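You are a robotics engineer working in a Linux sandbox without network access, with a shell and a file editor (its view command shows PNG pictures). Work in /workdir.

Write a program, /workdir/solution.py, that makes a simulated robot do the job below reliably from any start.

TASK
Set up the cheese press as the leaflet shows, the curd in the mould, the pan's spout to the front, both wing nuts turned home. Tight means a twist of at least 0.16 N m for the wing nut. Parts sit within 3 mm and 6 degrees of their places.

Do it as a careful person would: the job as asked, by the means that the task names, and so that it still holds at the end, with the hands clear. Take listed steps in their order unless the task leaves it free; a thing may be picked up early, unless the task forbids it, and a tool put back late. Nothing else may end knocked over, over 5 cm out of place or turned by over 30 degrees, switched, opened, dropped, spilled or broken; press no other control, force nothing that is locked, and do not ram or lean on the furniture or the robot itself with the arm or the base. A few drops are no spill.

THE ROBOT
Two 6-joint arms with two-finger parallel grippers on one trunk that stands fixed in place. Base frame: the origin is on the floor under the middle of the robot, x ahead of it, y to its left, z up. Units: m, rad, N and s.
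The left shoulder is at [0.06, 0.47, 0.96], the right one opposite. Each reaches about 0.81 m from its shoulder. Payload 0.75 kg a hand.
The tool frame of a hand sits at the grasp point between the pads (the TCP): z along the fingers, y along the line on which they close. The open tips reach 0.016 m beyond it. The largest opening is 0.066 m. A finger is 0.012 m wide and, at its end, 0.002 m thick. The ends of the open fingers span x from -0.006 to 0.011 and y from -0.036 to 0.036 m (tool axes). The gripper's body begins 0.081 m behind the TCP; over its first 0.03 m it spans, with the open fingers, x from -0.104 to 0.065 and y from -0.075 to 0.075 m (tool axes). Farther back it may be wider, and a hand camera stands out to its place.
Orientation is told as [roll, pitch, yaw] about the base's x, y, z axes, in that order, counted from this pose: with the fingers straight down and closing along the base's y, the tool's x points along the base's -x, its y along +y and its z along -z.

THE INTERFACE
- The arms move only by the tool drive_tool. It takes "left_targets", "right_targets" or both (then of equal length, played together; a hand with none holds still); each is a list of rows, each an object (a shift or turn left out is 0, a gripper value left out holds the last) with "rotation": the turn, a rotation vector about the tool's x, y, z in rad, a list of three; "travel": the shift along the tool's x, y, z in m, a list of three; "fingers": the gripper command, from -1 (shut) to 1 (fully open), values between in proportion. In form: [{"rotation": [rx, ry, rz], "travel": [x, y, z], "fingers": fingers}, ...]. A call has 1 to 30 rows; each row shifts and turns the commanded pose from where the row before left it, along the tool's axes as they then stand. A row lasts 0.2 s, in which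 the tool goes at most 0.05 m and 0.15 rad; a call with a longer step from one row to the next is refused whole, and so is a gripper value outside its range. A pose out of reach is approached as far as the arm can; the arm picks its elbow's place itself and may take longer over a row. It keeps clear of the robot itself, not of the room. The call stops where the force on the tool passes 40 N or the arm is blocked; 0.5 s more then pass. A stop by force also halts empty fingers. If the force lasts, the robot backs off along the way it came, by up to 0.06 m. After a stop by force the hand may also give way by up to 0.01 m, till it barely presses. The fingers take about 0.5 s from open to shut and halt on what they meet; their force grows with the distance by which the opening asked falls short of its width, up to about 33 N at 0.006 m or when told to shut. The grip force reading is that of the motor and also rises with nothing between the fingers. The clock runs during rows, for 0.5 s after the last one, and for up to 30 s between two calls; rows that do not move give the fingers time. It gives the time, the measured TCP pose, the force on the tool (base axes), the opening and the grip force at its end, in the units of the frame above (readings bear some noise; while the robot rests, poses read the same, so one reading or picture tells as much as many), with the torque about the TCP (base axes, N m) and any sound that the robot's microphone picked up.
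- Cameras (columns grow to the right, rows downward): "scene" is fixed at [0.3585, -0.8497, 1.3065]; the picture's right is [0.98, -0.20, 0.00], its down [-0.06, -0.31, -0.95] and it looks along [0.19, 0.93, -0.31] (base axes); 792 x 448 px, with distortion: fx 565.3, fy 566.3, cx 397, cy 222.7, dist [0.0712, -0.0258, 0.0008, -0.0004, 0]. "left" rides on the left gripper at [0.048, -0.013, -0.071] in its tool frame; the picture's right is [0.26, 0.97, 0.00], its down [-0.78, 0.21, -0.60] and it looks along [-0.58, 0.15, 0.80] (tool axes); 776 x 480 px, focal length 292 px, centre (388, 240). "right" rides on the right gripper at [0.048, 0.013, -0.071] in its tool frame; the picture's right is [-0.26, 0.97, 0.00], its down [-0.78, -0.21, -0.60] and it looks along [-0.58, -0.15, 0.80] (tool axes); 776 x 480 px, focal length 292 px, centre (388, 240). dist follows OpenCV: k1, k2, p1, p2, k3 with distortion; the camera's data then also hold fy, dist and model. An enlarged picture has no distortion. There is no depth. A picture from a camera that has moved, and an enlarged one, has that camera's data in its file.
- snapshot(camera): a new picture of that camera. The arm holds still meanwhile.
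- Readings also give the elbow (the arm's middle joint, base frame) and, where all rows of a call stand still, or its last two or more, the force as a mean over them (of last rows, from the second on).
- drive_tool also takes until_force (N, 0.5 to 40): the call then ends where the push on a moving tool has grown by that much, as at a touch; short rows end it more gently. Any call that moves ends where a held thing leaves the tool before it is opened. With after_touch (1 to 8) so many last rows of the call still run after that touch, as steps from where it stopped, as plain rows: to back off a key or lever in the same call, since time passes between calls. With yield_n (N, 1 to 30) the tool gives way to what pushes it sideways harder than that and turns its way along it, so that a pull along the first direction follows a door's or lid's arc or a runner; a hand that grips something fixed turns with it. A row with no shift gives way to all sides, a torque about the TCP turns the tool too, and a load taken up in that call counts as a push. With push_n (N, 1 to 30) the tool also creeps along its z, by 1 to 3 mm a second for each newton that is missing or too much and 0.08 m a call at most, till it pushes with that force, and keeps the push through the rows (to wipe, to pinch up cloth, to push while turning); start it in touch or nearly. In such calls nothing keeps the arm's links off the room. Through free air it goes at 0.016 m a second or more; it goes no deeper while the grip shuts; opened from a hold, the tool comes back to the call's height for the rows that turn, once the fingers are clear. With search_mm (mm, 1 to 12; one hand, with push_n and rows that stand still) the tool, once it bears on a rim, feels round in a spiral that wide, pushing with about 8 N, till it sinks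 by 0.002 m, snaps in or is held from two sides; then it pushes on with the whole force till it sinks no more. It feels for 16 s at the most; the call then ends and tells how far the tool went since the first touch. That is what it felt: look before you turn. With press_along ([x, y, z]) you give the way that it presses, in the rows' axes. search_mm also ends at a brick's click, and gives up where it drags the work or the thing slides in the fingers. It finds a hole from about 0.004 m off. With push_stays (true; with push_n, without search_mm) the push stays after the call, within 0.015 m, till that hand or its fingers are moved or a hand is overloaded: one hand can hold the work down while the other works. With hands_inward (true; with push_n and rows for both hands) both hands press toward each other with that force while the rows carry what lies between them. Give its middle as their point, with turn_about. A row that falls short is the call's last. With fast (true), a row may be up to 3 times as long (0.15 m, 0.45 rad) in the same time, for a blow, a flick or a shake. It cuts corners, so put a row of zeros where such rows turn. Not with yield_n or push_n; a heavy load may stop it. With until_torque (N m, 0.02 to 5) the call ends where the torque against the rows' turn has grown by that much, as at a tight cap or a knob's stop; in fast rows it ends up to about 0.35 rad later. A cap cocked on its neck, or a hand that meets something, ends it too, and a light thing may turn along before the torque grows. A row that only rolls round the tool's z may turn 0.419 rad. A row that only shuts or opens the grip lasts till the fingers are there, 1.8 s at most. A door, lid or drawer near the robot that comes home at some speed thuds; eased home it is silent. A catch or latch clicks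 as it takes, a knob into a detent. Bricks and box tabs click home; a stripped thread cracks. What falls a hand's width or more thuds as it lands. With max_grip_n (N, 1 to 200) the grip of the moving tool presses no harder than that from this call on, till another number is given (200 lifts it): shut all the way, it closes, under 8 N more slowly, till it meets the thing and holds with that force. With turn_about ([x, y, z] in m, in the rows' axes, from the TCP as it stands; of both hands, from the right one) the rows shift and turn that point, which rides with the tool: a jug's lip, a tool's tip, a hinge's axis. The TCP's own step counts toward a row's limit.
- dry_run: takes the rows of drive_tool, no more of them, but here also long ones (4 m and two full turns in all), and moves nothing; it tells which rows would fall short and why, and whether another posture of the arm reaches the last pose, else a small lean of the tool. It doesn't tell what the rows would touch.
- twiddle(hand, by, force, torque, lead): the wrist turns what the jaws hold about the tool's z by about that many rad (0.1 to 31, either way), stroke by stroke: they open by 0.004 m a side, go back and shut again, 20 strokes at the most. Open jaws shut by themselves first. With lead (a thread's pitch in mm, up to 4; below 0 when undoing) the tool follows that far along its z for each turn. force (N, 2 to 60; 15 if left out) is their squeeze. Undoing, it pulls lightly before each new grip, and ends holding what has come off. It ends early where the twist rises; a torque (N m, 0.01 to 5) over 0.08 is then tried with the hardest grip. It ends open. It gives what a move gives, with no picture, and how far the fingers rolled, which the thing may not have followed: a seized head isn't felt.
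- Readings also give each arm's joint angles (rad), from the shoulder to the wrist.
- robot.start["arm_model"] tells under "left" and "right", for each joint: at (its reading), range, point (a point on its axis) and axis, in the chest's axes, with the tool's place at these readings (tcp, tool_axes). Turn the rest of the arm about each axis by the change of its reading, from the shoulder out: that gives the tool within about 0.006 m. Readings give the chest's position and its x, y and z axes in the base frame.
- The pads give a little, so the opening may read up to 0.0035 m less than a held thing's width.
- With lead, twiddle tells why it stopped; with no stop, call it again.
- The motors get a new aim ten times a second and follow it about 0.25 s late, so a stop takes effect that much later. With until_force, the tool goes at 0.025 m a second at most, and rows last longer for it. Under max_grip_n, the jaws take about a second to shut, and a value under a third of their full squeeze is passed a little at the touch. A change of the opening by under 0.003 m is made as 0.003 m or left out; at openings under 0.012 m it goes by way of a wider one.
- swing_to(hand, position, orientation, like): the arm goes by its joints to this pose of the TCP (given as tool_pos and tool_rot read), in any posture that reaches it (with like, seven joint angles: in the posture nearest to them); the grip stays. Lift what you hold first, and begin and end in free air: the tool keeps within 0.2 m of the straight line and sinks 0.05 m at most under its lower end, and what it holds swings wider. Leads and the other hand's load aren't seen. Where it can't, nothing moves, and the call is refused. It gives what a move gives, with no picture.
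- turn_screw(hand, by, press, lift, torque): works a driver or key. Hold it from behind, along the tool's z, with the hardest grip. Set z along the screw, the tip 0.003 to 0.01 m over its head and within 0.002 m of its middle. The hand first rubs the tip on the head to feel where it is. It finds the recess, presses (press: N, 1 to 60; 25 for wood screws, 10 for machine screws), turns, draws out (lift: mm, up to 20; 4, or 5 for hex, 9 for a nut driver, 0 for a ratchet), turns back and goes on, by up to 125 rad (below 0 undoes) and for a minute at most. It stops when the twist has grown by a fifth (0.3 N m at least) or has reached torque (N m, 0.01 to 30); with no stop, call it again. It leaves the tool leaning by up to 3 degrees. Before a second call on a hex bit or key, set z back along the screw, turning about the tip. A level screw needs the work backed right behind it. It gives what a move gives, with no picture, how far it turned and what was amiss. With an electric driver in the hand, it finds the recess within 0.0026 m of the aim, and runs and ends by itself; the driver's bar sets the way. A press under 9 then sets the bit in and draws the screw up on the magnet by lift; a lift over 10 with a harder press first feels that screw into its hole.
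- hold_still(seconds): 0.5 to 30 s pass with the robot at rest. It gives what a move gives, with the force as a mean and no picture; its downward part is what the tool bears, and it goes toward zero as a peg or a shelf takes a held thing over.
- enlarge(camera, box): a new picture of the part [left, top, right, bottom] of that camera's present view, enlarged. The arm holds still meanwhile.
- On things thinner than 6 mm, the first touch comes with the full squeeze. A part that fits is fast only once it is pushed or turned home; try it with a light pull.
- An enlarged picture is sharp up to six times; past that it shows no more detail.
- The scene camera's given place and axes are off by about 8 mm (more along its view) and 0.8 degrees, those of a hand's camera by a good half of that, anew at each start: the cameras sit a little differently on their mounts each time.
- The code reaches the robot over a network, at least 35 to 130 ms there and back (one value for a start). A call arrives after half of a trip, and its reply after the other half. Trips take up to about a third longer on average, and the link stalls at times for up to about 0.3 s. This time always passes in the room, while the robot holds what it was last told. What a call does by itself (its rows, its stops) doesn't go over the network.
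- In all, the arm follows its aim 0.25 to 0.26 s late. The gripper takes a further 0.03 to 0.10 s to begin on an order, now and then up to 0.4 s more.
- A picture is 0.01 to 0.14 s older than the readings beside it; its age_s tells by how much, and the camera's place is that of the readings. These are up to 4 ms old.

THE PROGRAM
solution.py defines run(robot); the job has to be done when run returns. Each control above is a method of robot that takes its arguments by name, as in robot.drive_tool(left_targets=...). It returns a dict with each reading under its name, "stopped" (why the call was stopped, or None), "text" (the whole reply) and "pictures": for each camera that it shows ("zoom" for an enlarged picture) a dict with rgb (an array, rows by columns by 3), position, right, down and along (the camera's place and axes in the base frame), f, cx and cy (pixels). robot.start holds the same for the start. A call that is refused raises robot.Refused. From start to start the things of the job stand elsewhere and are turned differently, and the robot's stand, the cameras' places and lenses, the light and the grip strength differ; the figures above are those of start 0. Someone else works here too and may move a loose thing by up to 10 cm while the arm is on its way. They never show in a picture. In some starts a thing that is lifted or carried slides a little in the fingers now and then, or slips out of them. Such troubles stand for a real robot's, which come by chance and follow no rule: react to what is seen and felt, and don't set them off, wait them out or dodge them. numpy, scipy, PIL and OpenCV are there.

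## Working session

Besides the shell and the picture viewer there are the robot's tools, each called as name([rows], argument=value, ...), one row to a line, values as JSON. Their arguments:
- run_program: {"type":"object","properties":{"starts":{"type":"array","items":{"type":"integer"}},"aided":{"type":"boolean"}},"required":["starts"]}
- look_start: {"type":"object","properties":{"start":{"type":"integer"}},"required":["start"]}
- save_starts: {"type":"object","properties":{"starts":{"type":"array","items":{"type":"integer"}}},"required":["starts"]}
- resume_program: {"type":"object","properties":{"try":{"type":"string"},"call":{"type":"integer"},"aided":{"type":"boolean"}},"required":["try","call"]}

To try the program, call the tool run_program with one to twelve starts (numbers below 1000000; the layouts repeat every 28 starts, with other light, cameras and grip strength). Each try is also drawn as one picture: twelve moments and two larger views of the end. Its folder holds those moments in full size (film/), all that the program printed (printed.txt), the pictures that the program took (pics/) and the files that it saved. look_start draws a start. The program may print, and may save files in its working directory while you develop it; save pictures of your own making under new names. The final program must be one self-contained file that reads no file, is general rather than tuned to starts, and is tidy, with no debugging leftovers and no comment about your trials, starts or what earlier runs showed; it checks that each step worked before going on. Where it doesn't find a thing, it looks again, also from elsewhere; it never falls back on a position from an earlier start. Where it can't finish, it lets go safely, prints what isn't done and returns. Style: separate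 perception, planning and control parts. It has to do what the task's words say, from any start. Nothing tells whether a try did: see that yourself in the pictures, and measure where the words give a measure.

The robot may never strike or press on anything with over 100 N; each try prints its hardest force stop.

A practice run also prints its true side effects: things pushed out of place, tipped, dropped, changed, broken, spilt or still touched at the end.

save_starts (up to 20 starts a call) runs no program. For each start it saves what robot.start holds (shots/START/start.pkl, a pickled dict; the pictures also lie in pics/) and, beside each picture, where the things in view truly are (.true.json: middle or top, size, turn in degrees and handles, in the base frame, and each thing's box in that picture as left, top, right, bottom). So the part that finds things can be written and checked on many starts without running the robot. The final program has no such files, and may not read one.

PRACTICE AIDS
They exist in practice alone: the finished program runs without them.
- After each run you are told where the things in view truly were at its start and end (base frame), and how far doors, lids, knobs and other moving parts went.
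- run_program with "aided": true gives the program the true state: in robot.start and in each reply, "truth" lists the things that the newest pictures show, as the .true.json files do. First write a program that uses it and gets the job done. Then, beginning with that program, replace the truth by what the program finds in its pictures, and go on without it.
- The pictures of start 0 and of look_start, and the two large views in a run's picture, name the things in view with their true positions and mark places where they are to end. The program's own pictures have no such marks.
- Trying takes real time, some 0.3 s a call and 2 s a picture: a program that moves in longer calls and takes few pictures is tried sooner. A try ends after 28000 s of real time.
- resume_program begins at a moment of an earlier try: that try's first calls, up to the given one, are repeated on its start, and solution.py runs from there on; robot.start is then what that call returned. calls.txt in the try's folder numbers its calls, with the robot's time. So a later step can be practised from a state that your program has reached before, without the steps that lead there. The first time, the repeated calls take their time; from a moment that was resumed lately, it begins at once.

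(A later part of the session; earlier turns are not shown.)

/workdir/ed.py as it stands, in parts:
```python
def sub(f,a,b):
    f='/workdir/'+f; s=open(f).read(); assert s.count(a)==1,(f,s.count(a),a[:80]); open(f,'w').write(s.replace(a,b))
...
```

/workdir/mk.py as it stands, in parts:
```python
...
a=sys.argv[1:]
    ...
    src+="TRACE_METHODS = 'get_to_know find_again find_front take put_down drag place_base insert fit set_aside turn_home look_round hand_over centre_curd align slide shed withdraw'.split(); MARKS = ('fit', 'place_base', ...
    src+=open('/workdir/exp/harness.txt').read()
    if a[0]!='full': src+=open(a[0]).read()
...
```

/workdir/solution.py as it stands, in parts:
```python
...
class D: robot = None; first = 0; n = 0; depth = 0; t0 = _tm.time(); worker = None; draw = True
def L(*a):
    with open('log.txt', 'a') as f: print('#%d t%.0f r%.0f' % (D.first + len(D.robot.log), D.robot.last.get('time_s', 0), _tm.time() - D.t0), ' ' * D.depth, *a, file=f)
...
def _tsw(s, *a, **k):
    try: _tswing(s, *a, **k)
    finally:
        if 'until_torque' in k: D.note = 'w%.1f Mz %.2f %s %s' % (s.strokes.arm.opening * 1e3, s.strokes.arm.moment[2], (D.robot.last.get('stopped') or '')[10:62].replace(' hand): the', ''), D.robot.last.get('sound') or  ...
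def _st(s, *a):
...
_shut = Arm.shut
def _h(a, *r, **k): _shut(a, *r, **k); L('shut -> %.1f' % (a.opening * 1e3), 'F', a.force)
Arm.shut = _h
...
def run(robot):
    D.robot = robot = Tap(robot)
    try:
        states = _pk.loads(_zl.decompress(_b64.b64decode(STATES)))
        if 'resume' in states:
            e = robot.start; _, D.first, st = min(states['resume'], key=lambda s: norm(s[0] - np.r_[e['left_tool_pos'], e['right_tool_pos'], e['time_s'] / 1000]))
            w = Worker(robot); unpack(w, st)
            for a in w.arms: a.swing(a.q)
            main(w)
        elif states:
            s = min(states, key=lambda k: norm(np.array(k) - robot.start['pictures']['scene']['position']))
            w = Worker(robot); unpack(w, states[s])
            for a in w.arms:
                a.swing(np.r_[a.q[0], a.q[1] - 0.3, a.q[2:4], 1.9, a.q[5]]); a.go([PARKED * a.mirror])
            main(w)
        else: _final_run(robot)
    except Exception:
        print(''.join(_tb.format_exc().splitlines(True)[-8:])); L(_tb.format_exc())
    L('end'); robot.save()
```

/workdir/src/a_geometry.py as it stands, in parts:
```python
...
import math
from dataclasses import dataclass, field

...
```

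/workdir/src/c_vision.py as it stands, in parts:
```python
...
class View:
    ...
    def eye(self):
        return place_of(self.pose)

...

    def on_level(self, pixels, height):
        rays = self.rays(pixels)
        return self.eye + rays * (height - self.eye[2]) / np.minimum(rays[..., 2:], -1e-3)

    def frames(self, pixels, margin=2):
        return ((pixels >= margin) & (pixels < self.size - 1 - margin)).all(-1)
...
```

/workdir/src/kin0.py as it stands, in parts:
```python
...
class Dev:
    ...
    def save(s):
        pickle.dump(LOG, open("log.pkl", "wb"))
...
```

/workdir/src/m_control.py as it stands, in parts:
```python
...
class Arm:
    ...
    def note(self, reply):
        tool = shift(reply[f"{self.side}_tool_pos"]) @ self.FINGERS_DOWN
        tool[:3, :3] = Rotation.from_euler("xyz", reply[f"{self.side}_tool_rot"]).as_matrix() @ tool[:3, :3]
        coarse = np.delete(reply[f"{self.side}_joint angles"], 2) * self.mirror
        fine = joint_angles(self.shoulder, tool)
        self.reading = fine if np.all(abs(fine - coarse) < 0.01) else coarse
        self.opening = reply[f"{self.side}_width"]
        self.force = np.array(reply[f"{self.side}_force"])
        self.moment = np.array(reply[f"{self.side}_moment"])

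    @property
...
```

```bash
cd /workdir; cat > p1.py <<'E'
from ed import *
sub('src/a_geometry.py','from dataclasses import dataclass, field','from dataclasses import dataclass')
sub('src/c_vision.py','''    def on_level(self, pixels, height):
        rays = self.rays(pixels)
        return self.eye + rays * (height - self.eye[2]) / np.minimum(rays[..., 2:], -1e-3)

''','')
sub('src/m_control.py','''        self.force = np.array(reply[f"{self.side}_force"])
        self.moment = np.array(reply[f"{self.side}_moment"])
''','')
sub('exp/harness.txt',"s.strokes.arm.moment[2]","D.robot.last[s.strokes.arm.side + '_moment'][2]")
sub('exp/harness.txt',"'F', a.force)","'F', D.robot.last[a.side + '_force'])")
sub('exp/harness.txt',"    L('end'); robot.save()","    import resource; L('end', resource.getrusage(0).ru_maxrss // 1024, 'MB'); robot.save()")
E
cat ed.py; python3 p1.py; grep -n "\.force\|\.moment" src/*.py exp/harness.txt dev.py; python3 lint.py; python3 mk.py full; sed -n 1,46p dev.py; grep -n "class Replay" -A32 dev.py
```

```text
def sub(f,a,b):
    f='/workdir/'+f; s=open(f).read(); assert s.count(a)==1,(f,s.count(a),a[:80]); open(f,'w').write(s.replace(a,b))
def between(f,a,b,new):
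    """replace from a up to (not including) b; b None = end of file"""
    f='/workdir/'+f; s=open(f).read(); assert s.count(a)==1,(f,s.count(a),a); i=s.index(a); j=len(s) if b is None else s.index(b,i+1); open(f,'w').write(s[:i]+new+s[j:])
unused globals: ['run']
unused method View rays
unknown attrs: ['equations', 'neighbors', 'simplices', 'detect', 'pt', 'compute', 'response', 'knnMatch', 'queryIdx', 'trainIdx', 'start', 'Refused', 'swing_to', 'drive_tool', 'enlarge']
long lines: 2 max 133
3032 lines
import json, glob, pickle, os, sys, time
from PIL import Image
for _f in sorted(glob.glob('/workdir/src/[a-z]_*.py')): exec(compile(open(_f).read(), _f, 'exec'))
np.set_printoptions(precision=2,suppress=True,linewidth=200)
from sheet import sheet
def picture(f):
    c=json.load(open(f.replace('.png','.json')))
    c={k:(np.array(v) if isinstance(v,list) else v) for k,v in c.items()}
    c['rgb']=np.array(Image.open(f).convert('RGB')); return c
def rawpose(c):
    T=shift(c['position']); u,s,vt=np.linalg.svd(np.stack([c['right'],c['down'],c['along']],1)); T[:3,:3]=u@vt; return T
def draw(view,bodies,scale=1,crop=None,step=None,col=(255,0,255),others=()):
    im=cv2.resize(view.rgb,None,fx=scale,fy=scale,interpolation=cv2.INTER_CUBIC)
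    for i,(s,T) in enumerate(bodies):
        P,_=visible_edges(view,s,T,[b for j,b in enumerate(bodies) if j!=i]+list(others),step or s.radius/30)
        for u in (view.project(P)[0]+.5)*scale-.5: cv2.circle(im,(int(u[0]*16),int(u[1]*16)),12,col,-1,cv2.LINE_AA,4)
    if crop is not None:
        x0,y0,x1,y1=(np.array(crop)*scale).astype(int); im=im[max(0,y0):y1,max(0,x0):x1]
    return im
def measure(make,par,views,poses,spread,reaches=(2,1,.6,.4,.4,.4),fixed=(),sig=3.0,tool_fit=True):
    """fit shape parameters (mm) and one pose per view"""
    par=dict(par); names=[k for k in par if k not in fixed]; poses=[p.copy() for p in poses]; p0=dict(par); tot=np.zeros((len(views),6))
    for reach in reaches:
        rows=[];nv=len(views)
        for i,v in enumerate(views):
            s=(make(i,**par)); T=poses[i]; eye=carry(invert(T),v.eye); step=s.radius/50
            P,D=s.edges(eye,step); Pw=carry(T,P); m=v.shows(Pw,[(s,T)]); piv=shift(carry(T,s.centre))
            tr=trace_edges(v,Pw[m],D[m]@T[:3,:3].T,piv,reach*MM)
            G=np.zeros((m.sum(),len(names)+6*nv)); G[:,len(names)+6*i:len(names)+6*i+6]=tr.gain
            for j,k in enumerate(names):
                for e in (1e-3,-1e-3,1e-4):
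                    P2=make(i,**{**par,k:par[k]+e}).edges(eye,step)[0]
                    if P2.shape==P.shape and abs(P2-P).max()<1e-4: G[:,j]=(((P2-P)[m]@T[:3,:3].T)*tr.gain[:,:3]).sum(1)/e; break
                else: print('no jac',k)
            tr.gain=G; rows.append(vars(tr).values())
        tr=EdgeTrace(*joined(rows)); sp=np.r_[[sig]*len(names),np.tile(spread,nv)]; st=np.zeros(len(sp))
        cur=np.r_[[par[k]-p0[k] for k in names],tot.ravel()]
        for tol in (3,2.5,2,1.5,1.2):
            o,t=matched_edges(tr,st,tol); W=tr.gain.T*t*.3
            H=W@tr.gain+np.diag(sp**-2.); st=np.linalg.solve(H,W@o-cur/sp**2)
        for j,k in enumerate(names): par[k]+=st[j]
        for i in range(nv):
            piv=shift(carry(poses[i],make(i,**par).centre)); d=st[len(names)+6*i:][:6]; tot[i]+=d; poses[i]=piv@nudge(d)@invert(piv)@poses[i]
    sd=np.sqrt(np.diag(np.linalg.inv(H)))
    print(' '.join(f'{k}={par[k]:.2f}({sd[j]:.2f})' for j,k in enumerate(names)),'support %.2f'%t.mean())
    return par,poses
112:class Replay:
113-    """state of a run at a call: arms at the logged readings, world of the last checkpoint"""
114-    def __init__(s,run,call):
115-        s.run=run; s.log=pickle.load(open(f"/workdir/runs/{run}/log.pkl","rb")); start=int(run.split('start')[-1])
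116-        n=max(k for k in (int(f.split('_')[-1][:-4]) for f in glob.glob(f'/workdir/runs/{run}/state_*.pkl')) if k<=call)
117-        d=pickle.load(open(f'/workdir/runs/{run}/state_{n}.pkl','rb')); rb=FakeRobot(start); s.arms=[Arm(rb,k) for k in ('right','left')]
118-        for a,(o,m) in zip(s.arms,d['cal']): a.offsets,a.mount=o,m
119-        W=s.world=World(d['h']); W.things=[Thing(KINDS[n],T) for n,T in d['things']]; W.fixtures=[(RESTS,d['fx']),(STAKES,d['fx'])]; W.front,W.side=d['front'],d['side']
120-        W.chart=Chart(*WORKPLACE,Survey.CELL); sh=W.chart.spots.shape[:2]; f=np.unpackbits(d['bd'])[:sh[0]*sh[1]].reshape(sh)
121-        W.backdrop=(distance_transform_edt(1-f)-distance_transform_edt(f))*W.chart.cell; W.seated={STEPS[i]:W.things[j] for i,j in d['seated']}
122-        first=int(open(f'/workdir/runs/{run}/log.txt').readline()[1:].split()[0]); s.first=first-2 if first>8 else 0
123-        s.at(call)
124-    def at(s,call):
125-        for e in s.log:
126-            if e['n']+s.first<=call and 'left_tool_pos' in e:
127-                for a in s.arms: a.note(e)
128-    def shot(s,call):
129-        s.at(call); calls=[e for e in s.log if e['name'] in ('enlarge','snapshot')]
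130-        fs=sorted((f for f in glob.glob(f'/workdir/runs/{s.run}/pics/*.png') if not f.split('/')[-1].startswith('000')),key=lambda f:int(f.split('/')[-1].split('_')[0]))[-len(calls):]
131-        i=next(i for i,e in enumerate(calls) if e['n']+s.first==call); e=calls[i]
132-        sh=Shot(picture(fs[i]),s.arms[e['kw']['camera']=='left']); sh.truth=e.get('truth'); sh.file=fs[i]; return sh
```

```bash
cd /workdir; cat src/f_world.py
```

```text
# ---- What is known of the workplace ------------------------------------------------------

@dataclass(eq=False)
class Thing:
    kind: Kind
    pose: np.ndarray

    @property
    def body(self):
        return self.kind.shape, self.pose

    @property
    def centre(self):
        return carry(self.pose, self.kind.shape.centre)

    @property
    def corners(self):
        return carry(self.pose, self.kind.shape.corners)

    def distance(self, points):
        return self.kind.shape.distance(carry(invert(self.pose), points))


@dataclass
class Load:
    """A held thing: its pose in the tool frame and its width there; its pose when it last slid, and how well it was seen."""
    thing: Thing
    pose: np.ndarray
    width: float
    anchor: np.ndarray = None
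    support: float = 0.5


class World:
    """The counter, the things on it and the backdrop: the leaflet and whatever else stands behind the work."""
    BACKDROP_SLOPE = 0.4

    def __init__(self, height):
        self.height, self.things, self.fixtures = height, [], []
        self.seated = {}
        self.front, self.side = None, None
        self.chart, self.backdrop = None, None

    def all(self, kind):
        return [thing for thing in self.things if thing.kind is kind]

    @property
    def base(self):
        return self.all(BASE)[0]

    @property
    def press(self):
        return [self.base, *self.seated.values()]

    @property
    def stack(self):
        """The parts of the press that stay put: the bar rocks on the pusher, with all that it carries."""
        return [self.base, *[part for step, part in self.seated.items() if not step.on_rod]]

    def part(self, kind):
        return next(part for part in self.press if part.kind is kind)

    def move_press(self, pose):
        """Takes the parts that are seated along with the base."""
        for part in self.seated.values():
            part.pose = levelled(pose) @ invert(self.base.pose) @ part.pose
        self.base.pose = levelled(pose)

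    def with_pose(self, thing, pose):
        """A copy in which one thing stands elsewhere."""
        world = copy.copy(self)
        world.things = [Thing(other.kind, pose) if other is thing else other for other in self.things]
        return world

    def without(self, thing):
        world = copy.copy(self)
        world.things = [other for other in self.things if other is not thing]
        return world

    def bodies(self, without=()):
        return [thing.body for thing in self.things if thing not in without] + self.fixtures

    def hiding(self, shots, things):
        """The bodies that may hide some things in pictures; a camera's own load is among the shot's blockers."""
        return self.bodies([*things, *self.all(BOARD), *[shot.arm.load.thing for shot in shots if shot.arm.load]])

    def ground(self, points):
        """The height of the counter, board, rest or plinth under points."""
        points = np.atleast_2d(points)
        floors = [board.body for board in self.all(BOARD)] + [(PLINTH, base.pose) for base in self.all(BASE)]
        heights = np.full(len(points), self.height)
        for shape, pose in floors + [body for body in self.fixtures if body[0] is RESTS]:
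            top = shape.corners[:, 2].max()
            probes = carry(invert(pose), points) * [1, 1, 0] + (top - MM) * Z
            heights = np.where(shape.distance(probes) < 0, np.maximum(heights, self.height + top), heights)
        return heights

    def room_behind(self, points):
        """How far points are from the backdrop."""
        if self.backdrop is None:
            return np.ones(len(points))
        sheared = points[:, :2] - np.outer(points[:, 2] - self.height, [self.BACKDROP_SLOPE, 0])
        return map_coordinates(self.backdrop, self.chart.pixel(sheared).T[::-1], order=0, mode="nearest")

    def has_room_for(self, thing):
        """Whether a thing could be there: near the boards, before the backdrop and in no other thing."""
        centre = thing.centre[None]
        for other in self.things:
            solid, gap = (PLINTH, -5 * MM) if other.kind is BASE else (other.kind.shape.hull, 6 * MM)
            if (other.kind is not BOARD or thing.kind is BOARD) and Placed(solid, other.pose).distance(centre)[0] < gap:
                return False
        if self.backdrop is None:
            return centre[0, 0] < 0.7
        return (self.room_behind(centre)[0] > -0.05 and centre[0, 0] > self.front - 0.02
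                and min(board.distance(centre)[0] for board in self.all(BOARD)) < 0.22)

    def chart_counter(self, survey):
        """Finds the counter's edges, which are a little beyond the boards, and the backdrop."""
        self.chart, dark = survey.chart, survey.share("dark", 0)
        spots = np.dstack([self.chart.spots, np.full(self.chart.spots.shape[:2], self.height + 5 * MM)])
        x, y = spots[:, 0, 0], spots[0, :, 1]
        near, self.side = np.min([board.corners[:, :2].min(0) for board in self.all(BOARD)], 0)
        beyond = (np.median(dark[:, abs(y) < 0.3], axis=1) < 0.5) & (x < near - 0.01)
        self.front = np.clip(x[beyond].max(initial=0), near - 0.045, near - 0.012)
        known = np.any([thing.distance(spots.reshape(-1, 3)) < 8 * MM for thing in self.things], 0).reshape(dark.shape)
        behind = np.outer(x > min(board.centre[0] for board in self.all(BOARD)) + 0.135, y > self.side - 0.07)
        foreign = cv2.morphologyEx(np.uint8((dark < 0.25) & behind & ~known), cv2.MORPH_OPEN, np.ones((15, 15)))
        foreign = cv2.morphologyEx(np.maximum.accumulate(foreign, 0), cv2.MORPH_CLOSE, np.ones((1, 41)))
        self.backdrop = (distance_transform_edt(1 - foreign) - distance_transform_edt(foreign)) * self.chart.cell

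    def chart_fixtures(self, survey):
        """One of the boards carries two rests and two stakes."""
        wood = survey.share("wood", 20 * MM)
        marks = np.array([solid.corners.mean(0) for solid in STAKES.solids + RESTS.solids])
        marks = np.r_[marks[:2], marks[2:] + 16 * MM * X, marks[2:] - 16 * MM * X]
        poses = [board.pose @ turn(Z, angle) for board in self.all(BOARD) for angle in (0, math.pi)]
        pose = max(poses, key=lambda pose: np.median(map_coordinates(wood, survey.chart.pixel(carry(pose, marks)).T[::-1])))
        self.fixtures = [(RESTS, pose), (STAKES, pose)]


SURE, DOUBTFUL = 0.48, 0.25


def best_heading(views, shape, pose, angles, others=()):
    """Of some turns of a round thing about its axis, the one at which the pictures show its spout, tab or wings."""
    feature, turned = Shape(*shape.solids[1:]), pose @ turn(Z, angles)
    traces = [trace_body(views, feature, pose, pose, 4 * MM, [(shape, pose), *others], 2 * MM) for pose in turned]
    scores = np.array([matched_edges(trace, np.zeros(6), 1.2)[1].sum() / (trace.weight.sum() + 10) if trace else 0
                       for trace in traces])
    return turned[(np.roll(scores, 1) + 2 * scores + np.roll(scores, -1)).argmax()]


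def measure_afresh(world, shots, kind, pose):
    """Fits a thing from a rough guess; returns it with the share of its edges that were found.

    The outline of a stout drum on its side does not tell its heading, so several are tried.
    """
    shape, centre = kind.shape, carry(pose, kind.shape.centre)
    ground = world.ground(centre)[0]
    pose = shift((ground - world.height) * Z) @ pose
    views, others = best_views(shots, np.array([*centre[:2], ground + 0.01]), 5), world.bodies(world.all(BOARD))
    propped = world.ground(carry(pose, shape.corners * 1.1)).max() > ground and kind not in (BASE, BOARD)
    tilt = 10 * DEG if propped or slant(pose) > 1 else 1 * DEG
    reach = np.clip(shape.radius / 4, 6 * MM, 12 * MM)
    spread = np.r_[reach / 2, reach / 2, 4 * MM if propped else 1 * MM, tilt, tilt, 10 * DEG]
    headings = circle(8) / 2 if kind in (MOULD, CURD) and slant(pose) > 1 else np.zeros(1)
    pose, _ = max((fit_pose(views, shape, guess, spread, [reach, reach / 2, 3 * MM], others=others)
                   for guess in shift(centre) @ turn(Z, headings) @ shift(-centre) @ pose), key=lambda fit: fit[1])
    if kind.period == 2 * math.pi:
        pose = best_heading(views, shape, pose, circle(120), others)
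    pose, support = fit_pose(views, shape, pose, spread / 2, np.array([4, 2, 1.5]) * MM, others=others)
    shown, whole = (sum(len(visible_edges(view, shape, pose, hiding)[0]) for view in views) for hiding in (others, ()))
    return Thing(kind, pose), support * min(1, len(views) / 2, 1.5 * shown / max(whole, 1))


def search(world, survey, kind, near=None):
    """Things of a kind that are not yet known, with their support: first the sure ones, then the doubtful."""
    doubtful = []
    for _, pose in sorted(survey.guesses(kind), key=lambda guess: -guess[0]):
        guess = Thing(kind, pose)
        if world.has_room_for(guess) and (near is None or norm(guess.centre[:2] - near[:2]) < 0.2):
            thing, support = measure_afresh(world, survey.shots, kind, pose)
            if support > SURE and world.has_room_for(thing):
                yield thing, support
            else:
                doubtful.append((thing, support))
            if len(doubtful) > 0.6 / kind.shape.radius:
                break
    for thing, support in sorted(doubtful, key=lambda find: -find[1])[:4]:
        if support > DOUBTFUL and world.has_room_for(thing):
            yield thing, support


# ---- Keeping track of things ---------------------------------------------------------------

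SEEN, FAINT = 0.3, 0.22


def doubt(across, upward, tilt, spin):
    """How far a pose may be off, from millimetres and degrees."""
    return np.array([across * MM, across * MM, upward * MM, tilt * DEG, tilt * DEG, spin * DEG])


def narrowing(reach):
    """Search widths that halve down to a millimetre."""
    return [*reach * MM / 2.0 ** np.arange(math.ceil(math.log2(reach))), MM]


def measure_thing(world, shots, thing, spread, reach, enough=SEEN):
    """Corrects the pose of a thing from pictures; false if they do not show it there.

    The pan's heading hangs on its shiny spout alone, so it is left to best_heading. A spring's outline does not
    tell its tilt, nor in one picture its distance, and a washer that is seen edge on tells its tilt poorly.
    """
    sight = unit(thing.centre - shots[-1].eye)
    middle = shift(carry(thing.pose, thing.kind.shape.centre * Z)) @ turn(Z, math.atan2(sight[1], sight[0]))
    spread = spread * {PAN: [1, 1, 1, 1, 1, 0], WASHER: [1, 1, 0.5, 0.15, 0.15, 0],
                       SPRING: [1, 1, 1.5, 0, 0, 1] if len(shots) > 1 else [sight[2] ** 4, 1, 0.3, 0, 0, 1]}.get(thing.kind, 1)
    pose, support = seek_pose(shots, *thing.body, spread, narrowing(reach), middle, world.hiding(shots, [thing]))
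    if support > enough:
        thing.pose = pose
    return support > enough


def measure_on_guide(world, shots, thing, way):
    """Finds a thing that was let go over its seat: there, or hung up on its way down; false if it is not seen."""
    others, fits = world.hiding(shots, [thing]), []
    for lift in [*np.arange(0, way + 6 * MM, 6 * MM), *[-5 * MM] * (thing.kind in (SPRING, WASHER))]:
        pose = shift(lift * Z) @ thing.pose
        spread = doubt(2, 1.5, 5 if lift else 2, 3 * (thing.kind is not PAN))
        pose, support = fit_pose(shots, thing.kind.shape, pose, spread, narrowing(5), shift(place_of(pose)), others)
        fits.append((pose, support - 0.06 * (lift != 0)))
        if support > SURE:
            break
    pose, support = max(fits, key=lambda fit: fit[1])
    if support > FAINT:
        thing.pose = pose
    return support > FAINT


def fit_press(world, shots, pose, spread, reach):
    """Fits the base with the parts that are stacked on it."""
    whole = Shape(*[Placed(part.kind.shape, invert(world.base.pose) @ part.pose) for part in world.stack])
    return seek_pose(shots, whole, pose, spread, narrowing(reach), None, world.hiding(shots, world.stack))


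def measure_press(world, shots, spread, reach):
    """Corrects the pose of the press; false if the pictures do not show it there."""
    pose, support = fit_press(world, shots, world.base.pose, spread, reach)
    if support > SEEN:
        world.move_press(pose)
    return support > SEEN


def search_press(world, survey):
    """Finds the press after it was moved; false if it is not seen."""
    last, guesses = world.base.pose, sorted(survey.guesses(BASE), key=lambda guess: -guess[0])
    poses = [pose @ turn(Z, math.pi * (pose[:3, 0] @ last[:3, 0] < 0)) for _, pose in guesses
             if norm(place_of(pose) - place_of(last)) < 0.2]
    pose, support = max((fit_press(world, best_views(survey.shots, place_of(pose), 4), pose, doubt(6, 1, 0, 8), 14)
                         for pose in [last, *poses[:5]]), key=lambda fit: fit[1])
    if support > SEEN:
        world.move_press(pose)
    return support > SEEN


def measure_nut(world, shot, nut):
    """Corrects the pose of a nut on its rod, first by its hub and then by its wings; false if it is not seen."""
    hub, others = Shape(NUT.shape.solids[0]), world.hiding([shot], [nut])
    pose, support = fit_pose([shot], *nut.body, doubt(1, 0.7, 0, 4), narrowing(3), others=others)
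    if support < 0.6:
        guess = seek_pose([shot], hub, nut.pose, doubt(2, 1.5, 0, 0), narrowing(6), others=others)[0]
        fits = [fit_pose([shot], NUT.shape, best_heading([shot], NUT.shape, start, circle(60) / 2 - 90 * DEG),
                         doubt(1.5, 1, 0, 4), narrowing(4), others=others) for start in (nut.pose, guess)]
        pose, support = max([(pose, support), *fits], key=lambda fit: fit[1])
    if support > SEEN:
        nut.pose = pose
    return support > SEEN


def measure_load(shot, load):
    """Corrects the pose of a thing in the fingers; false if it is not seen."""
    shape = squeezed_curd(load.pose[1, :3], shot.arm.opening) if load.thing.kind is CURD else load.thing.kind.shape
    views, pivot = [shot.seen_from(shot.tool)], shift(FINGER_TIP - 4 * MM * Z)
    scale, guess = np.repeat([MM, DEG], 3), load.pose if load.anchor is None else load.anchor
    pose, support = fit_pose(views, shape, guess, scale * [2, 1, 2, 2, 4, 2], narrowing(3), pivot)
    slid = load.anchor is None
    if support < max(SEEN, 0.9 * load.support) or shape is BAR.shape:
        other = seek_pose(views, shape, load.pose, scale * [5, 1, 5, 3, 10, 3], narrowing(10), pivot)
        if other[1] > support + 0.05:
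            (pose, support), slid = other, True
    if support > FAINT:
        load.pose, load.anchor, load.support = pose, pose if slid else guess, support
    return support > FAINT


def lettering(shot, base, side):
    """How much busier the middle of a long side of the plinth is than its ends."""
    x, z = np.meshgrid(np.arange(-100, 100, 0.4), np.arange(9, 18, 0.4))
    points = carry(base.pose, np.stack([x, np.full_like(x, side * 80), z], -1) * MM)
    strip = shot.colours(shot.project(points)[0]).mean((0, 2))
    busy = abs(np.log(strip / np.convolve(strip, np.ones(15) / 15, "same")))
    return np.median(busy[abs(x[0]) < 48]) / np.median(busy[(abs(x[0]) > 60) & (abs(x[0]) < 95)])
```

```bash
cd /workdir; grep -n "def rays" -B1 -A5 src/c_vision.py; grep -n "\.rays(" src/*.py dev.py t9*.py t7*.py t8*.py | head; python3 mk.py full; pgrep -af python | head
```

```text
42-
43:    def rays(self, pixels):
44-        flat = (pixels - self.centre) / self.focal
45-        return np.concatenate([flat, np.ones_like(flat[..., :1])], -1) @ self.pose[:3, :3].T
46-
47-    def frames(self, pixels, margin=2):
48-        return ((pixels >= margin) & (pixels < self.size - 1 - margin)).all(-1)
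3032 lines
```

run_program(starts=[28,30,33,35,37,41,42,44,47,52], aided=true)

```text
start 28: the program ran to its end; ended at 1654 s after 943 calls; force stops 0; side effects: none; picture: runs/035_start28/film.png
truly, at the start (base frame, m): press base middle [0.567, 0.145, 1.032], turned -114.0 degrees; drip pan middle [0.601, 0.557, 0.934], turned -90.0 degrees; draining grid middle [0.678, 0.382, 0.942], turned -87.0 degrees; cheese mould middle [0.458, 0.374, 0.962], turned 139.0 degrees; wrapped curd middle [0.468, 0.487, 0.952], turned -90.0 degrees; follower disc middle [0.43, 0.602, 0.939], turned 50.0 degrees; pusher block middle [0.446, -0.113, 0.957], turned -49.0 degrees; pressure bar middle [0.644, -0.208, 0.935], turned -93.0 degrees; press spring middle [0.414, -0.193, 0.935], turned 90.0 degrees; spring washer middle [0.558, -0.224, 0.935], turned -93.0 degrees; press spring middle [0.397, -0.304, 0.923], turned -96.0 degrees; spring washer middle [0.555, -0.288, 0.935], turned -93.0 degrees; wing nut middle [0.475, -0.208, 0.934], turned 128.0 degrees; wing nut middle [0.47, -0.274, 0.937], turned -93.0 degrees; press parts board middle [0.559, -0.204, 0.928], turned -93.0 degrees
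truly, at the end (base frame, m): press base middle [0.489, 0.15, 1.032], turned -100.0 degrees; drip pan middle [0.475, 0.152, 0.952], turned -98.0 degrees; draining grid middle [0.49, 0.15, 0.964], turned -99.0 degrees; cheese mould middle [0.49, 0.15, 0.989], turned 116.0 degrees; follower disc middle [0.491, 0.15, 1.021], turned 11.0 degrees; pusher block middle [0.49, 0.15, 1.049], turned -13.0 degrees; pressure bar middle [0.49, 0.15, 1.077], turned -100.0 degrees; press spring middle [0.505, 0.244, 1.107], turned 150.0 degrees; spring washer middle [0.505, 0.244, 1.129], turned 21.0 degrees; press spring middle [0.473, 0.057, 1.107], turned 148.0 degrees; spring washer middle [0.473, 0.057, 1.129], turned -130.0 degrees; wing nut middle [0.505, 0.244, 1.145], turned 96.0 degrees; wing nut middle [0.473, 0.057, 1.145], turned -40.0 degrees; dairy board middle [0.552, 0.472, 0.92], turned -90.0 degrees
truly, parts that move: jar cabinet right drawer slides from 0 (shut) to 424 (open) mm: 0 at the start, 0 to 0 on the way, 0 at the end; baking cabinet right drawer slides from 0 (shut) to 424 (open) mm: 0 at the start, 0 to 0 on the way, 0 at the end; baking cabinet left drawer slides from 0 (shut) to 424 (open) mm: 0 at the start, 0 to 0 on the way, 0 at the end
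The press is set up and both wing nuts are tight.

start 30: the program ran to its end; ended at 1714 s after 991 calls; force stops 0; side effects: none; picture: runs/035_start30/film.png
truly, at the start (base frame, m): press base middle [0.573, 0.105, 1.032], turned -92.0 degrees; drip pan middle [0.52, 0.523, 0.934], turned 108.0 degrees; draining grid middle [0.508, 0.348, 0.942], turned -97.0 degrees; cheese mould middle [0.364, 0.352, 0.962], turned -1.0 degrees; wrapped curd middle [0.366, 0.467, 0.952], turned -4.0 degrees; follower disc middle [0.373, 0.597, 0.939], turned 30.0 degrees; pusher block middle [0.384, -0.085, 0.957], turned 178.0 degrees; pressure bar middle [0.509, -0.267, 0.935], turned 94.0 degrees; press spring middle [0.578, -0.128, 0.945], turned -60.0 degrees; spring washer middle [0.438, -0.241, 0.935], turned -93.0 degrees; press spring middle [0.396, -0.149, 0.945], turned 100.0 degrees; spring washer middle [0.435, -0.306, 0.935], turned -93.0 degrees; wing nut middle [0.335, -0.249, 0.934], turned -146.0 degrees; wing nut middle [0.344, -0.311, 0.934], turned -48.0 degrees; press parts board middle [0.439, -0.221, 0.928], turned -93.0 degrees; dairy board middle [0.453, 0.431, 0.92], turned -97.0 degrees
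truly, at the end (base frame, m): press base middle [0.377, 0.133, 1.032], turned -91.0 degrees; drip pan middle [0.363, 0.133, 0.952], turned -90.0 degrees; draining grid middle [0.377, 0.133, 0.964], turned -91.0 degrees; cheese mould middle [0.377, 0.132, 0.989], turned -16.0 degrees; follower disc middle [0.376, 0.133, 1.021], turned -45.0 degrees; pusher block middle [0.377, 0.132, 1.049], turned -163.0 degrees; pressure bar middle [0.377, 0.133, 1.077], turned -91.0 degrees; press spring middle [0.375, 0.037, 1.107], turned 1.0 degrees; spring washer middle [0.378, 0.228, 1.129], turned -45.0 degrees; press spring middle [0.378, 0.227, 1.107], turned 115.0 degrees; spring washer middle [0.375, 0.038, 1.129], turned -166.0 degrees; wing nut middle [0.378, 0.228, 1.145], turned -136.0 degrees; wing nut middle [0.376, 0.038, 1.145], turned -32.0 degrees; dairy board middle [0.453, 0.431, 0.92], turned -97.0 degrees; press parts board middle [0.438, -0.221, 0.928], turned -92.0 degrees
truly, parts that move: citrus press lever turns from 0 (shut) to 112 (open) degrees: -0 at the start, -0 to -0 on the way, -0 at the end; baking cabinet left drawer slides from 0 (shut) to 424 (open) mm: 0 at the start, 0 to 0 on the way, 0 at the end; jar cabinet right drawer slides from 0 (shut) to 424 (open) mm: 0 at the start, 0 to 0 on the way, 0 at the end; baking cabinet right drawer slides from 0 (shut) to 424 (open) mm: 0 at the start, 0 to 0 on the way, 0 at the end
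The press is set up and both wing nuts are tight.

start 33: the program ran to its end; ended at 1768 s after 988 calls; force stops 0; side effects: none; picture: runs/035_start33/film.png
truly, at the start (base frame, m): press base middle [0.539, 0.129, 1.032], turned -84.0 degrees; drip pan middle [0.552, 0.556, 0.934], turned -93.0 degrees; draining grid middle [0.556, 0.356, 0.942], turned 91.0 degrees; cheese mould middle [0.419, 0.378, 0.962], turned -93.0 degrees; wrapped curd middle [0.415, 0.493, 0.952], turned -93.0 degrees; follower disc middle [0.422, 0.654, 0.936], turned 4.0 degrees; pusher block middle [0.466, -0.117, 0.957], turned -9.0 degrees; pressure bar middle [0.468, -0.367, 0.933], turned -166.0 degrees; press spring middle [0.361, -0.049, 0.935], turned 80.0 degrees; spring washer middle [0.512, -0.216, 0.935], turned -90.0 degrees; press spring middle [0.625, -0.117, 0.945], turned -176.0 degrees; spring washer middle [0.513, -0.281, 0.935], turned -90.0 degrees; wing nut middle [0.422, -0.211, 0.934], turned 39.0 degrees; wing nut middle [0.428, -0.272, 0.937], turned -90.0 degrees; press parts board middle [0.512, -0.196, 0.928], turned -90.0 degrees
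truly, at the end (base frame, m): press base middle [0.414, 0.155, 1.032], turned -84.0 degrees; drip pan middle [0.399, 0.154, 0.952], turned -85.0 degrees; draining grid middle [0.413, 0.156, 0.964], turned -85.0 degrees; cheese mould middle [0.413, 0.157, 0.989], turned -37.0 degrees; follower disc middle [0.413, 0.157, 1.021], turned -66.0 degrees; pusher block middle [0.413, 0.156, 1.049], turned 43.0 degrees; pressure bar middle [0.414, 0.156, 1.077], turned -84.0 degrees; press spring middle [0.403, 0.25, 1.107], turned 123.0 degrees; spring washer middle [0.404, 0.25, 1.129], turned -39.0 degrees; press spring middle [0.424, 0.062, 1.107], turned 174.0 degrees; spring washer middle [0.424, 0.061, 1.129], turned -129.0 degrees; wing nut middle [0.404, 0.249, 1.145], turned -9.0 degrees; wing nut middle [0.424, 0.061, 1.145], turned -39.0 degrees; dairy board middle [0.499, 0.474, 0.92], turned -93.0 degrees
truly, parts that move: citrus press lever turns from 0 (shut) to 112 (open) degrees: -0 at the start, -0 to -0 on the way, -0 at the end; baking cabinet left drawer slides from 0 (shut) to 424 (open) mm: 0 at the start, 0 to 0 on the way, 0 at the end; baking cabinet right drawer slides from 0 (shut) to 424 (open) mm: 0 at the start, 0 to 0 on the way, 0 at the end
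The press is set up and both wing nuts are tight.

start 35: the program ran to its end; ended at 1611 s after 892 calls; force stops 0; side effects: none; picture: runs/035_start35/film.png
truly, at the start (base frame, m): press base middle [0.441, -0.012, 1.032], turned -6.0 degrees; drip pan middle [0.509, 0.42, 0.934], turned -88.0 degrees; draining grid middle [0.591, 0.206, 0.942], turned -139.0 degrees; cheese mould middle [0.404, 0.254, 0.962], turned 10.0 degrees; wrapped curd middle [0.378, 0.346, 0.952], turned -88.0 degrees; follower disc middle [0.315, 0.443, 0.937], turned -53.0 degrees; pusher block middle [0.33, -0.301, 0.957], turned 152.0 degrees; pressure bar middle [0.549, -0.325, 0.935], turned -87.0 degrees; press spring middle [0.318, -0.388, 0.935], turned -135.0 degrees; spring washer middle [0.465, -0.349, 0.935], turned -87.0 degrees; press spring middle [0.459, -0.173, 0.945], turned -163.0 degrees; spring washer middle [0.468, -0.414, 0.935], turned -87.0 degrees; wing nut middle [0.378, -0.313, 0.937], turned -87.0 degrees; wing nut middle [0.404, -0.489, 0.934], turned 21.0 degrees; dairy board middle [0.464, 0.333, 0.92], turned -88.0 degrees; press parts board middle [0.464, -0.329, 0.928], turned -87.0 degrees
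truly, at the end (base frame, m): press base middle [0.379, -0.018, 1.032], turned -96.0 degrees; drip pan middle [0.364, -0.016, 0.952], turned -95.0 degrees; draining grid middle [0.378, -0.018, 0.964], turned -95.0 degrees; cheese mould middle [0.378, -0.017, 0.989], turned 35.0 degrees; follower disc middle [0.378, -0.016, 1.021], turned 122.0 degrees; pusher block middle [0.379, -0.016, 1.049], turned 176.0 degrees; pressure bar middle [0.379, -0.017, 1.077], turned -96.0 degrees; press spring middle [0.369, -0.112, 1.107], turned -171.0 degrees; spring washer middle [0.39, 0.078, 1.129], turned -79.0 degrees; press spring middle [0.39, 0.078, 1.107], turned -102.0 degrees; spring washer middle [0.369, -0.111, 1.129], turned -35.0 degrees; wing nut middle [0.389, 0.077, 1.145], turned -37.0 degrees; wing nut middle [0.369, -0.112, 1.145], turned 130.0 degrees; press parts board middle [0.464, -0.329, 0.928], turned -87.0 degrees; dairy board middle [0.464, 0.333, 0.92], turned -88.0 degrees
truly, parts that move: jar cabinet right drawer slides from 0 (shut) to 424 (open) mm: 0 at the start, 0 to 0 on the way, 0 at the end; baking cabinet right drawer slides from 0 (shut) to 424 (open) mm: 0 at the start, 0 to 0 on the way, 0 at the end; baking cabinet left drawer slides from 0 (shut) to 424 (open) mm: 0 at the start, 0 to 0 on the way, 0 at the end
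The press is set up and both wing nuts are tight.

start 37: the program ran to its end; ended at 925 s after 524 calls; force stops 0; side effects: none; picture: runs/035_start37/film.png
truly, at the start (base frame, m): press base middle [0.451, 0.134, 1.032], turned 153.0 degrees; drip pan middle [0.507, 0.552, 0.934], turned -9.0 degrees; draining grid middle [0.512, 0.367, 0.942], turned -21.0 degrees; cheese mould middle [0.372, 0.365, 0.962], turned -89.0 degrees; wrapped curd middle [0.359, 0.48, 0.952], turned -89.0 degrees; follower disc middle [0.314, 0.613, 0.939], turned -82.0 degrees; pusher block middle [0.402, -0.086, 0.957], turned 103.0 degrees; pressure bar middle [0.551, -0.242, 0.935], turned 83.0 degrees; press spring middle [0.48, -0.369, 0.935], turned -165.0 degrees; spring washer middle [0.443, -0.197, 0.935], turned -92.0 degrees; press spring middle [0.314, -0.213, 0.945], turned -121.0 degrees; spring washer middle [0.44, -0.262, 0.935], turned -92.0 degrees; wing nut middle [0.36, -0.153, 0.937], turned -92.0 degrees; wing nut middle [0.338, -0.317, 0.934], turned 49.0 degrees; press parts board middle [0.444, -0.177, 0.928], turned -92.0 degrees; dairy board middle [0.445, 0.467, 0.92], turned -89.0 degrees
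truly, at the end (base frame, m): press base middle [0.428, 0.129, 1.032], turned -159.0 degrees; drip pan middle [0.425, 0.142, 0.952], turned -161.0 degrees; draining grid middle [0.43, 0.128, 0.964], turned -160.0 degrees; cheese mould middle [0.43, 0.129, 0.989], turned -158.0 degrees; follower disc middle [0.429, 0.129, 1.021], turned 166.0 degrees; pusher block middle [0.429, 0.129, 1.049], turned 95.0 degrees; pressure bar middle [0.428, 0.129, 1.078], turned 21.0 degrees; spring washer middle [0.516, 0.163, 1.138], turned -129.0 degrees; press spring middle [0.516, 0.163, 1.115], turned -125.0 degrees; wing nut middle [0.555, 0.051, 0.924], turned -96.0 degrees; wing nut middle [0.337, -0.317, 0.934], turned 49.0 degrees; dairy board middle [0.445, 0.467, 0.92], turned -89.0 degrees
truly, parts that move: baking cabinet left drawer slides from 0 (shut) to 424 (open) mm: 0 at the start, 0 to 0 on the way, 0 at the end; citrus press lever turns from 0 (shut) to 112 (open) degrees: -0 at the start, -0 to -0 on the way, -0 at the end; baking cabinet right drawer slides from 0 (shut) to 424 (open) mm: 0 at the start, 0 to 0 on the way, 0 at the end; jar cabinet right drawer slides from 0 (shut) to 424 (open) mm: 0 at the start, 0 to 0 on the way, 0 at the end
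Given up, because no way to bring the nut to its place. Not done: fit the nut, fit the nut, turn a wing nut home, turn a wing nut home.

start 41: the program ran to its end; ended at 1820 s after 1024 calls; force stops 0; side effects: none; picture: runs/035_start41/film.png
truly, at the start (base frame, m): press base middle [0.519, 0.123, 1.032], turned -68.0 degrees; drip pan middle [0.565, 0.567, 0.934], turned -98.0 degrees; draining grid middle [0.581, 0.391, 0.942], turned -78.0 degrees; cheese mould middle [0.418, 0.4, 0.962], turned -98.0 degrees; wrapped curd middle [0.404, 0.53, 0.952], turned -137.0 degrees; follower disc middle [0.409, 0.672, 0.937], turned 34.0 degrees; pusher block middle [0.377, -0.204, 0.957], turned 10.0 degrees; pressure bar middle [0.595, -0.195, 0.935], turned -90.0 degrees; press spring middle [0.431, -0.179, 0.945], turned 22.0 degrees; spring washer middle [0.51, -0.215, 0.935], turned -90.0 degrees; press spring middle [0.425, -0.078, 0.945], turned 13.0 degrees; spring washer middle [0.51, -0.28, 0.935], turned -90.0 degrees; wing nut middle [0.421, -0.274, 0.934], turned 157.0 degrees; wing nut middle [0.443, -0.37, 0.925], turned -76.0 degrees; press parts board middle [0.51, -0.195, 0.928], turned -90.0 degrees; dairy board middle [0.506, 0.489, 0.92], turned -98.0 degrees
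truly, at the end (base frame, m): press base middle [0.417, 0.146, 1.032], turned -88.0 degrees; drip pan middle [0.404, 0.145, 0.952], turned -88.0 degrees; draining grid middle [0.418, 0.145, 0.964], turned -88.0 degrees; cheese mould middle [0.418, 0.146, 0.989], turned -112.0 degrees; follower disc middle [0.418, 0.146, 1.021], turned -68.0 degrees; pusher block middle [0.418, 0.146, 1.049], turned 89.0 degrees; pressure bar middle [0.417, 0.146, 1.077], turned -88.0 degrees; press spring middle [0.421, 0.052, 1.107], turned 84.0 degrees; spring washer middle [0.413, 0.24, 1.129], turned -74.0 degrees; press spring middle [0.414, 0.241, 1.107], turned 0.0 degrees; spring washer middle [0.421, 0.051, 1.129], turned -133.0 degrees; wing nut middle [0.413, 0.241, 1.145], turned 64.0 degrees; wing nut middle [0.421, 0.051, 1.145], turned 108.0 degrees; dairy board middle [0.506, 0.489, 0.92], turned -98.0 degrees
truly, parts that move: citrus press lever turns from 0 (shut) to 112 (open) degrees: -0 at the start, -0 to -0 on the way, -0 at the end; baking cabinet left drawer slides from 0 (shut) to 424 (open) mm: 0 at the start, 0 to 0 on the way, 0 at the end
The press is set up and both wing nuts are tight.

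start 42: the program ran to its end; ended at 819 s after 580 calls; force stops 0; side effects: none; picture: runs/035_start42/film.png
truly, at the start (base frame, m): press base middle [0.56, -0.08, 1.032], turned -90.0 degrees; drip pan middle [0.608, 0.35, 0.934], turned -90.0 degrees; draining grid middle [0.677, 0.119, 0.942], turned -98.0 degrees; cheese mould middle [0.485, 0.165, 0.962], turned -90.0 degrees; wrapped curd middle [0.475, 0.28, 0.952], turned -90.0 degrees; follower disc middle [0.467, 0.469, 0.929], turned -161.0 degrees; pusher block middle [0.7, -0.186, 0.933], turned -21.0 degrees; pressure bar middle [0.632, -0.409, 0.935], turned -89.0 degrees; press spring middle [0.513, -0.312, 0.945], turned -166.0 degrees; spring washer middle [0.547, -0.43, 0.935], turned -89.0 degrees; press spring middle [0.428, -0.224, 0.923], turned 2.0 degrees; spring washer middle [0.548, -0.495, 0.935], turned -89.0 degrees; wing nut middle [0.462, -0.392, 0.937], turned -89.0 degrees; wing nut middle [0.465, -0.56, 0.934], turned -99.0 degrees; dairy board middle [0.56, 0.265, 0.92], turned -90.0 degrees; press parts board middle [0.547, -0.41, 0.928], turned -89.0 degrees
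truly, at the end (base frame, m): press base middle [0.465, -0.041, 1.032], turned -90.0 degrees; drip pan middle [0.451, -0.044, 0.952], turned -84.0 degrees; draining grid middle [0.613, 0.31, 0.942], turned -160.0 degrees; cheese mould middle [0.485, 0.165, 0.962], turned -90.0 degrees; wrapped curd middle [0.475, 0.28, 0.952], turned -90.0 degrees; follower disc middle [0.467, 0.469, 0.929], turned -161.0 degrees; pusher block middle [0.7, -0.186, 0.933], turned -21.0 degrees; pressure bar middle [0.632, -0.409, 0.935], turned -89.0 degrees; press spring middle [0.513, -0.312, 0.945], turned -166.0 degrees; spring washer middle [0.547, -0.43, 0.935], turned -89.0 degrees; press spring middle [0.428, -0.224, 0.923], turned 2.0 degrees; spring washer middle [0.548, -0.495, 0.935], turned -89.0 degrees; wing nut middle [0.462, -0.392, 0.937], turned -89.0 degrees; wing nut middle [0.465, -0.56, 0.934], turned -99.0 degrees; press parts board middle [0.547, -0.41, 0.928], turned -89.0 degrees
truly, parts that move: jar cabinet right drawer slides from 0 (shut) to 424 (open) mm: 0 at the start, 0 to 0 on the way, 0 at the end; baking cabinet left drawer slides from 0 (shut) to 424 (open) mm: 0 at the start, 0 to 0 on the way, 0 at the end
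Given up, because the grid does not go in. Not done: fit the grid, fit the mould, fit the curd, fit the follower, fit the pusher, fit the bar, fit the spring, fit the spring, fit the washer, fit the washer, fit the nut, fit the nut, turn a wing nut home, turn a wing nut home.

start 44: the program ran to its end; ended at 583 s after 315 calls; force stops 0; side effects: none; picture: runs/035_start44/film.png
truly, at the start (base frame, m): press base middle [0.431, 0.138, 1.032], turned 49.0 degrees; drip pan middle [0.499, 0.568, 0.934], turned -94.0 degrees; draining grid middle [0.576, 0.413, 0.942], turned 160.0 degrees; cheese mould middle [0.362, 0.393, 0.962], turned -94.0 degrees; wrapped curd middle [0.361, 0.509, 0.952], turned -94.0 degrees; follower disc middle [0.321, 0.657, 0.938], turned -32.0 degrees; pusher block middle [0.398, -0.338, 0.957], turned 64.0 degrees; pressure bar middle [0.553, -0.195, 0.935], turned -90.0 degrees; press spring middle [0.309, -0.06, 0.923], turned 95.0 degrees; spring washer middle [0.468, -0.215, 0.935], turned -90.0 degrees; press spring middle [0.348, -0.172, 0.945], turned 40.0 degrees; spring washer middle [0.468, -0.28, 0.935], turned -90.0 degrees; wing nut middle [0.383, -0.176, 0.937], turned -90.0 degrees; wing nut middle [0.371, -0.243, 0.934], turned -49.0 degrees; press parts board middle [0.468, -0.195, 0.928], turned -90.0 degrees; dairy board middle [0.445, 0.487, 0.92], turned -94.0 degrees
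truly, at the end (base frame, m): press base middle [0.419, 0.127, 1.032], turned 20.0 degrees; drip pan middle [0.424, 0.114, 0.952], turned 17.0 degrees; draining grid middle [0.421, 0.128, 0.964], turned 15.0 degrees; cheese mould middle [0.362, 0.393, 0.962], turned -94.0 degrees; wrapped curd middle [0.361, 0.509, 0.952], turned -94.0 degrees; follower disc middle [0.321, 0.657, 0.938], turned -32.0 degrees; pusher block middle [0.398, -0.338, 0.957], turned 64.0 degrees; pressure bar middle [0.553, -0.195, 0.935], turned -90.0 degrees; press spring middle [0.309, -0.06, 0.923], turned 95.0 degrees; spring washer middle [0.468, -0.215, 0.935], turned -90.0 degrees; press spring middle [0.348, -0.172, 0.945], turned 40.0 degrees; spring washer middle [0.468, -0.28, 0.935], turned -90.0 degrees; wing nut middle [0.383, -0.176, 0.937], turned -90.0 degrees; wing nut middle [0.371, -0.243, 0.934], turned -49.0 degrees; dairy board middle [0.445, 0.487, 0.92], turned -94.0 degrees
truly, parts that move: citrus press lever turns from 0 (shut) to 112 (open) degrees: -0 at the start, -0 to -0 on the way, -0 at the end
Given up, because the grid is nowhere to be seen. Not done: fit the grid, fit the mould, fit the curd, fit the follower, fit the pusher, fit the bar, fit the spring, fit the spring, fit the washer, fit the washer, fit the nut, fit the nut, turn a wing nut home, turn a wing nut home.

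start 47: the program ran to its end; ended at 628 s after 299 calls; force stops 0; side effects: none; picture: runs/035_start47/film.png
truly, at the start (base frame, m): press base middle [0.558, 0.131, 1.032], turned 156.0 degrees; drip pan middle [0.604, 0.539, 0.934], turned -92.0 degrees; draining grid middle [0.663, 0.386, 0.942], turned -107.0 degrees; cheese mould middle [0.459, 0.352, 0.962], turned 106.0 degrees; wrapped curd middle [0.447, 0.461, 0.952], turned 166.0 degrees; follower disc middle [0.414, 0.575, 0.937], turned -165.0 degrees; pusher block middle [0.513, -0.134, 0.957], turned 157.0 degrees; pressure bar middle [0.64, -0.252, 0.935], turned -96.0 degrees; press spring middle [0.696, -0.136, 0.945], turned 11.0 degrees; spring washer middle [0.553, -0.262, 0.935], turned -96.0 degrees; press spring middle [0.463, -0.111, 0.945], turned 157.0 degrees; spring washer middle [0.546, -0.327, 0.935], turned -96.0 degrees; wing nut middle [0.473, -0.213, 0.937], turned -96.0 degrees; wing nut middle [0.471, -0.279, 0.934], turned 53.0 degrees
truly, at the end (base frame, m): press base middle [0.479, 0.136, 1.032], turned 80.0 degrees; drip pan middle [0.47, 0.136, 0.957], turned 81.0 degrees; draining grid middle [0.663, 0.386, 0.942], turned -107.0 degrees; cheese mould middle [0.459, 0.352, 0.962], turned 106.0 degrees; wrapped curd middle [0.447, 0.461, 0.952], turned 166.0 degrees; follower disc middle [0.414, 0.575, 0.937], turned -165.0 degrees; pusher block middle [0.513, -0.134, 0.957], turned 157.0 degrees; pressure bar middle [0.64, -0.252, 0.935], turned -96.0 degrees; press spring middle [0.696, -0.136, 0.945], turned 11.0 degrees; spring washer middle [0.553, -0.262, 0.935], turned -96.0 degrees; wing nut middle [0.473, -0.213, 0.937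], turned -96.0 degrees; wing nut middle [0.471, -0.279, 0.934], turned 53.0 degrees; dairy board middle [0.553, 0.456, 0.92], turned -92.0 degrees
truly, parts that move: jar cabinet right drawer slides from 0 (shut) to 424 (open) mm: 0 at the start, 0 to 0 on the way, 0 at the end; baking cabinet left drawer slides from 0 (shut) to 424 (open) mm: 0 at the start, 0 to 0 on the way, 0 at the end
Given up, because the pan is nowhere to be seen. Not done: fit the pan, fit the grid, fit the mould, fit the curd, fit the follower, fit the pusher, fit the bar, fit the spring, fit the spring, fit the washer, fit the washer, fit the nut, fit the nut, turn a wing nut home, turn a wing nut home.

start 52: the program ran to its end; ended at 1184 s after 614 calls; force stops 0; side effects: none; picture: runs/035_start52/film.png
truly, at the start (base frame, m): press base middle [0.531, 0.04, 1.032], turned -22.0 degrees; drip pan middle [0.509, 0.444, 0.934], turned -90.0 degrees; draining grid middle [0.592, 0.258, 0.942], turned -128.0 degrees; cheese mould middle [0.368, 0.274, 0.962], turned 110.0 degrees; wrapped curd middle [0.316, 0.392, 0.951], turned 121.0 degrees; follower disc middle [0.327, 0.55, 0.934], turned -165.0 degrees; pusher block middle [0.341, -0.384, 0.957], turned 11.0 degrees; pressure bar middle [0.536, -0.323, 0.935], turned -87.0 degrees; press spring middle [0.497, -0.136, 0.923], turned -176.0 degrees; spring washer middle [0.452, -0.348, 0.935], turned -87.0 degrees; press spring middle [0.398, -0.25, 0.945], turned -122.0 degrees; spring washer middle [0.456, -0.412, 0.935], turned -87.0 degrees; wing nut middle [0.333, -0.294, 0.934], turned 122.0 degrees; wing nut middle [0.36, -0.434, 0.934], turned 12.0 degrees; press parts board middle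 [0.451, -0.328, 0.928], turned -87.0 degrees; dairy board middle [0.461, 0.359, 0.92], turned -90.0 degrees
truly, at the end (base frame, m): press base middle [0.377, -0.026, 1.032], turned -97.0 degrees; drip pan middle [0.363, -0.024, 0.952], turned -98.0 degrees; draining grid middle [0.377, -0.025, 0.964], turned -99.0 degrees; cheese mould middle [0.377, -0.026, 0.989], turned 115.0 degrees; follower disc middle [0.378, -0.027, 1.021], turned 84.0 degrees; pusher block middle [0.551, -0.041, 0.947], turned 25.0 degrees; pressure bar middle [0.536, -0.323, 0.935], turned -87.0 degrees; press spring middle [0.36, -0.205, 0.945], turned -113.0 degrees; spring washer middle [0.452, -0.348, 0.935], turned -87.0 degrees; press spring middle [0.398, -0.25, 0.945], turned -122.0 degrees; spring washer middle [0.456, -0.412, 0.935], turned -87.0 degrees; wing nut middle [0.333, -0.294, 0.934], turned 122.0 degrees; wing nut middle [0.36, -0.434, 0.934], turned 12.0 degrees; dairy board middle [0.461, 0.359, 0.92], turned -90.0 degrees; press parts board middle [0.451, -0.328, 0.928], turned -87.0 degrees
truly, parts that move: baking cabinet right drawer slides from 0 (shut) to 424 (open) mm: 0 at the start, 0 to 0 on the way, 0 at the end; baking cabinet left drawer slides from 0 (shut) to 424 (open) mm: 0 at the start, 0 to 0 on the way, 0 at the end; jar cabinet right drawer slides from 0 (shut) to 424 (open) mm: 0 at the start, 0 to 0 on the way, 0 at the end; citrus press lever turns from 0 (shut) to 112 (open) degrees: -0 at the start, -0 to -0 on the way, -0 at the end
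Given up, because the base was lost from sight. Not done: fit the pusher, fit the bar, fit the spring, fit the spring, fit the washer, fit the washer, fit the nut, fit the nut, turn a wing nut home, turn a wing nut home.
```

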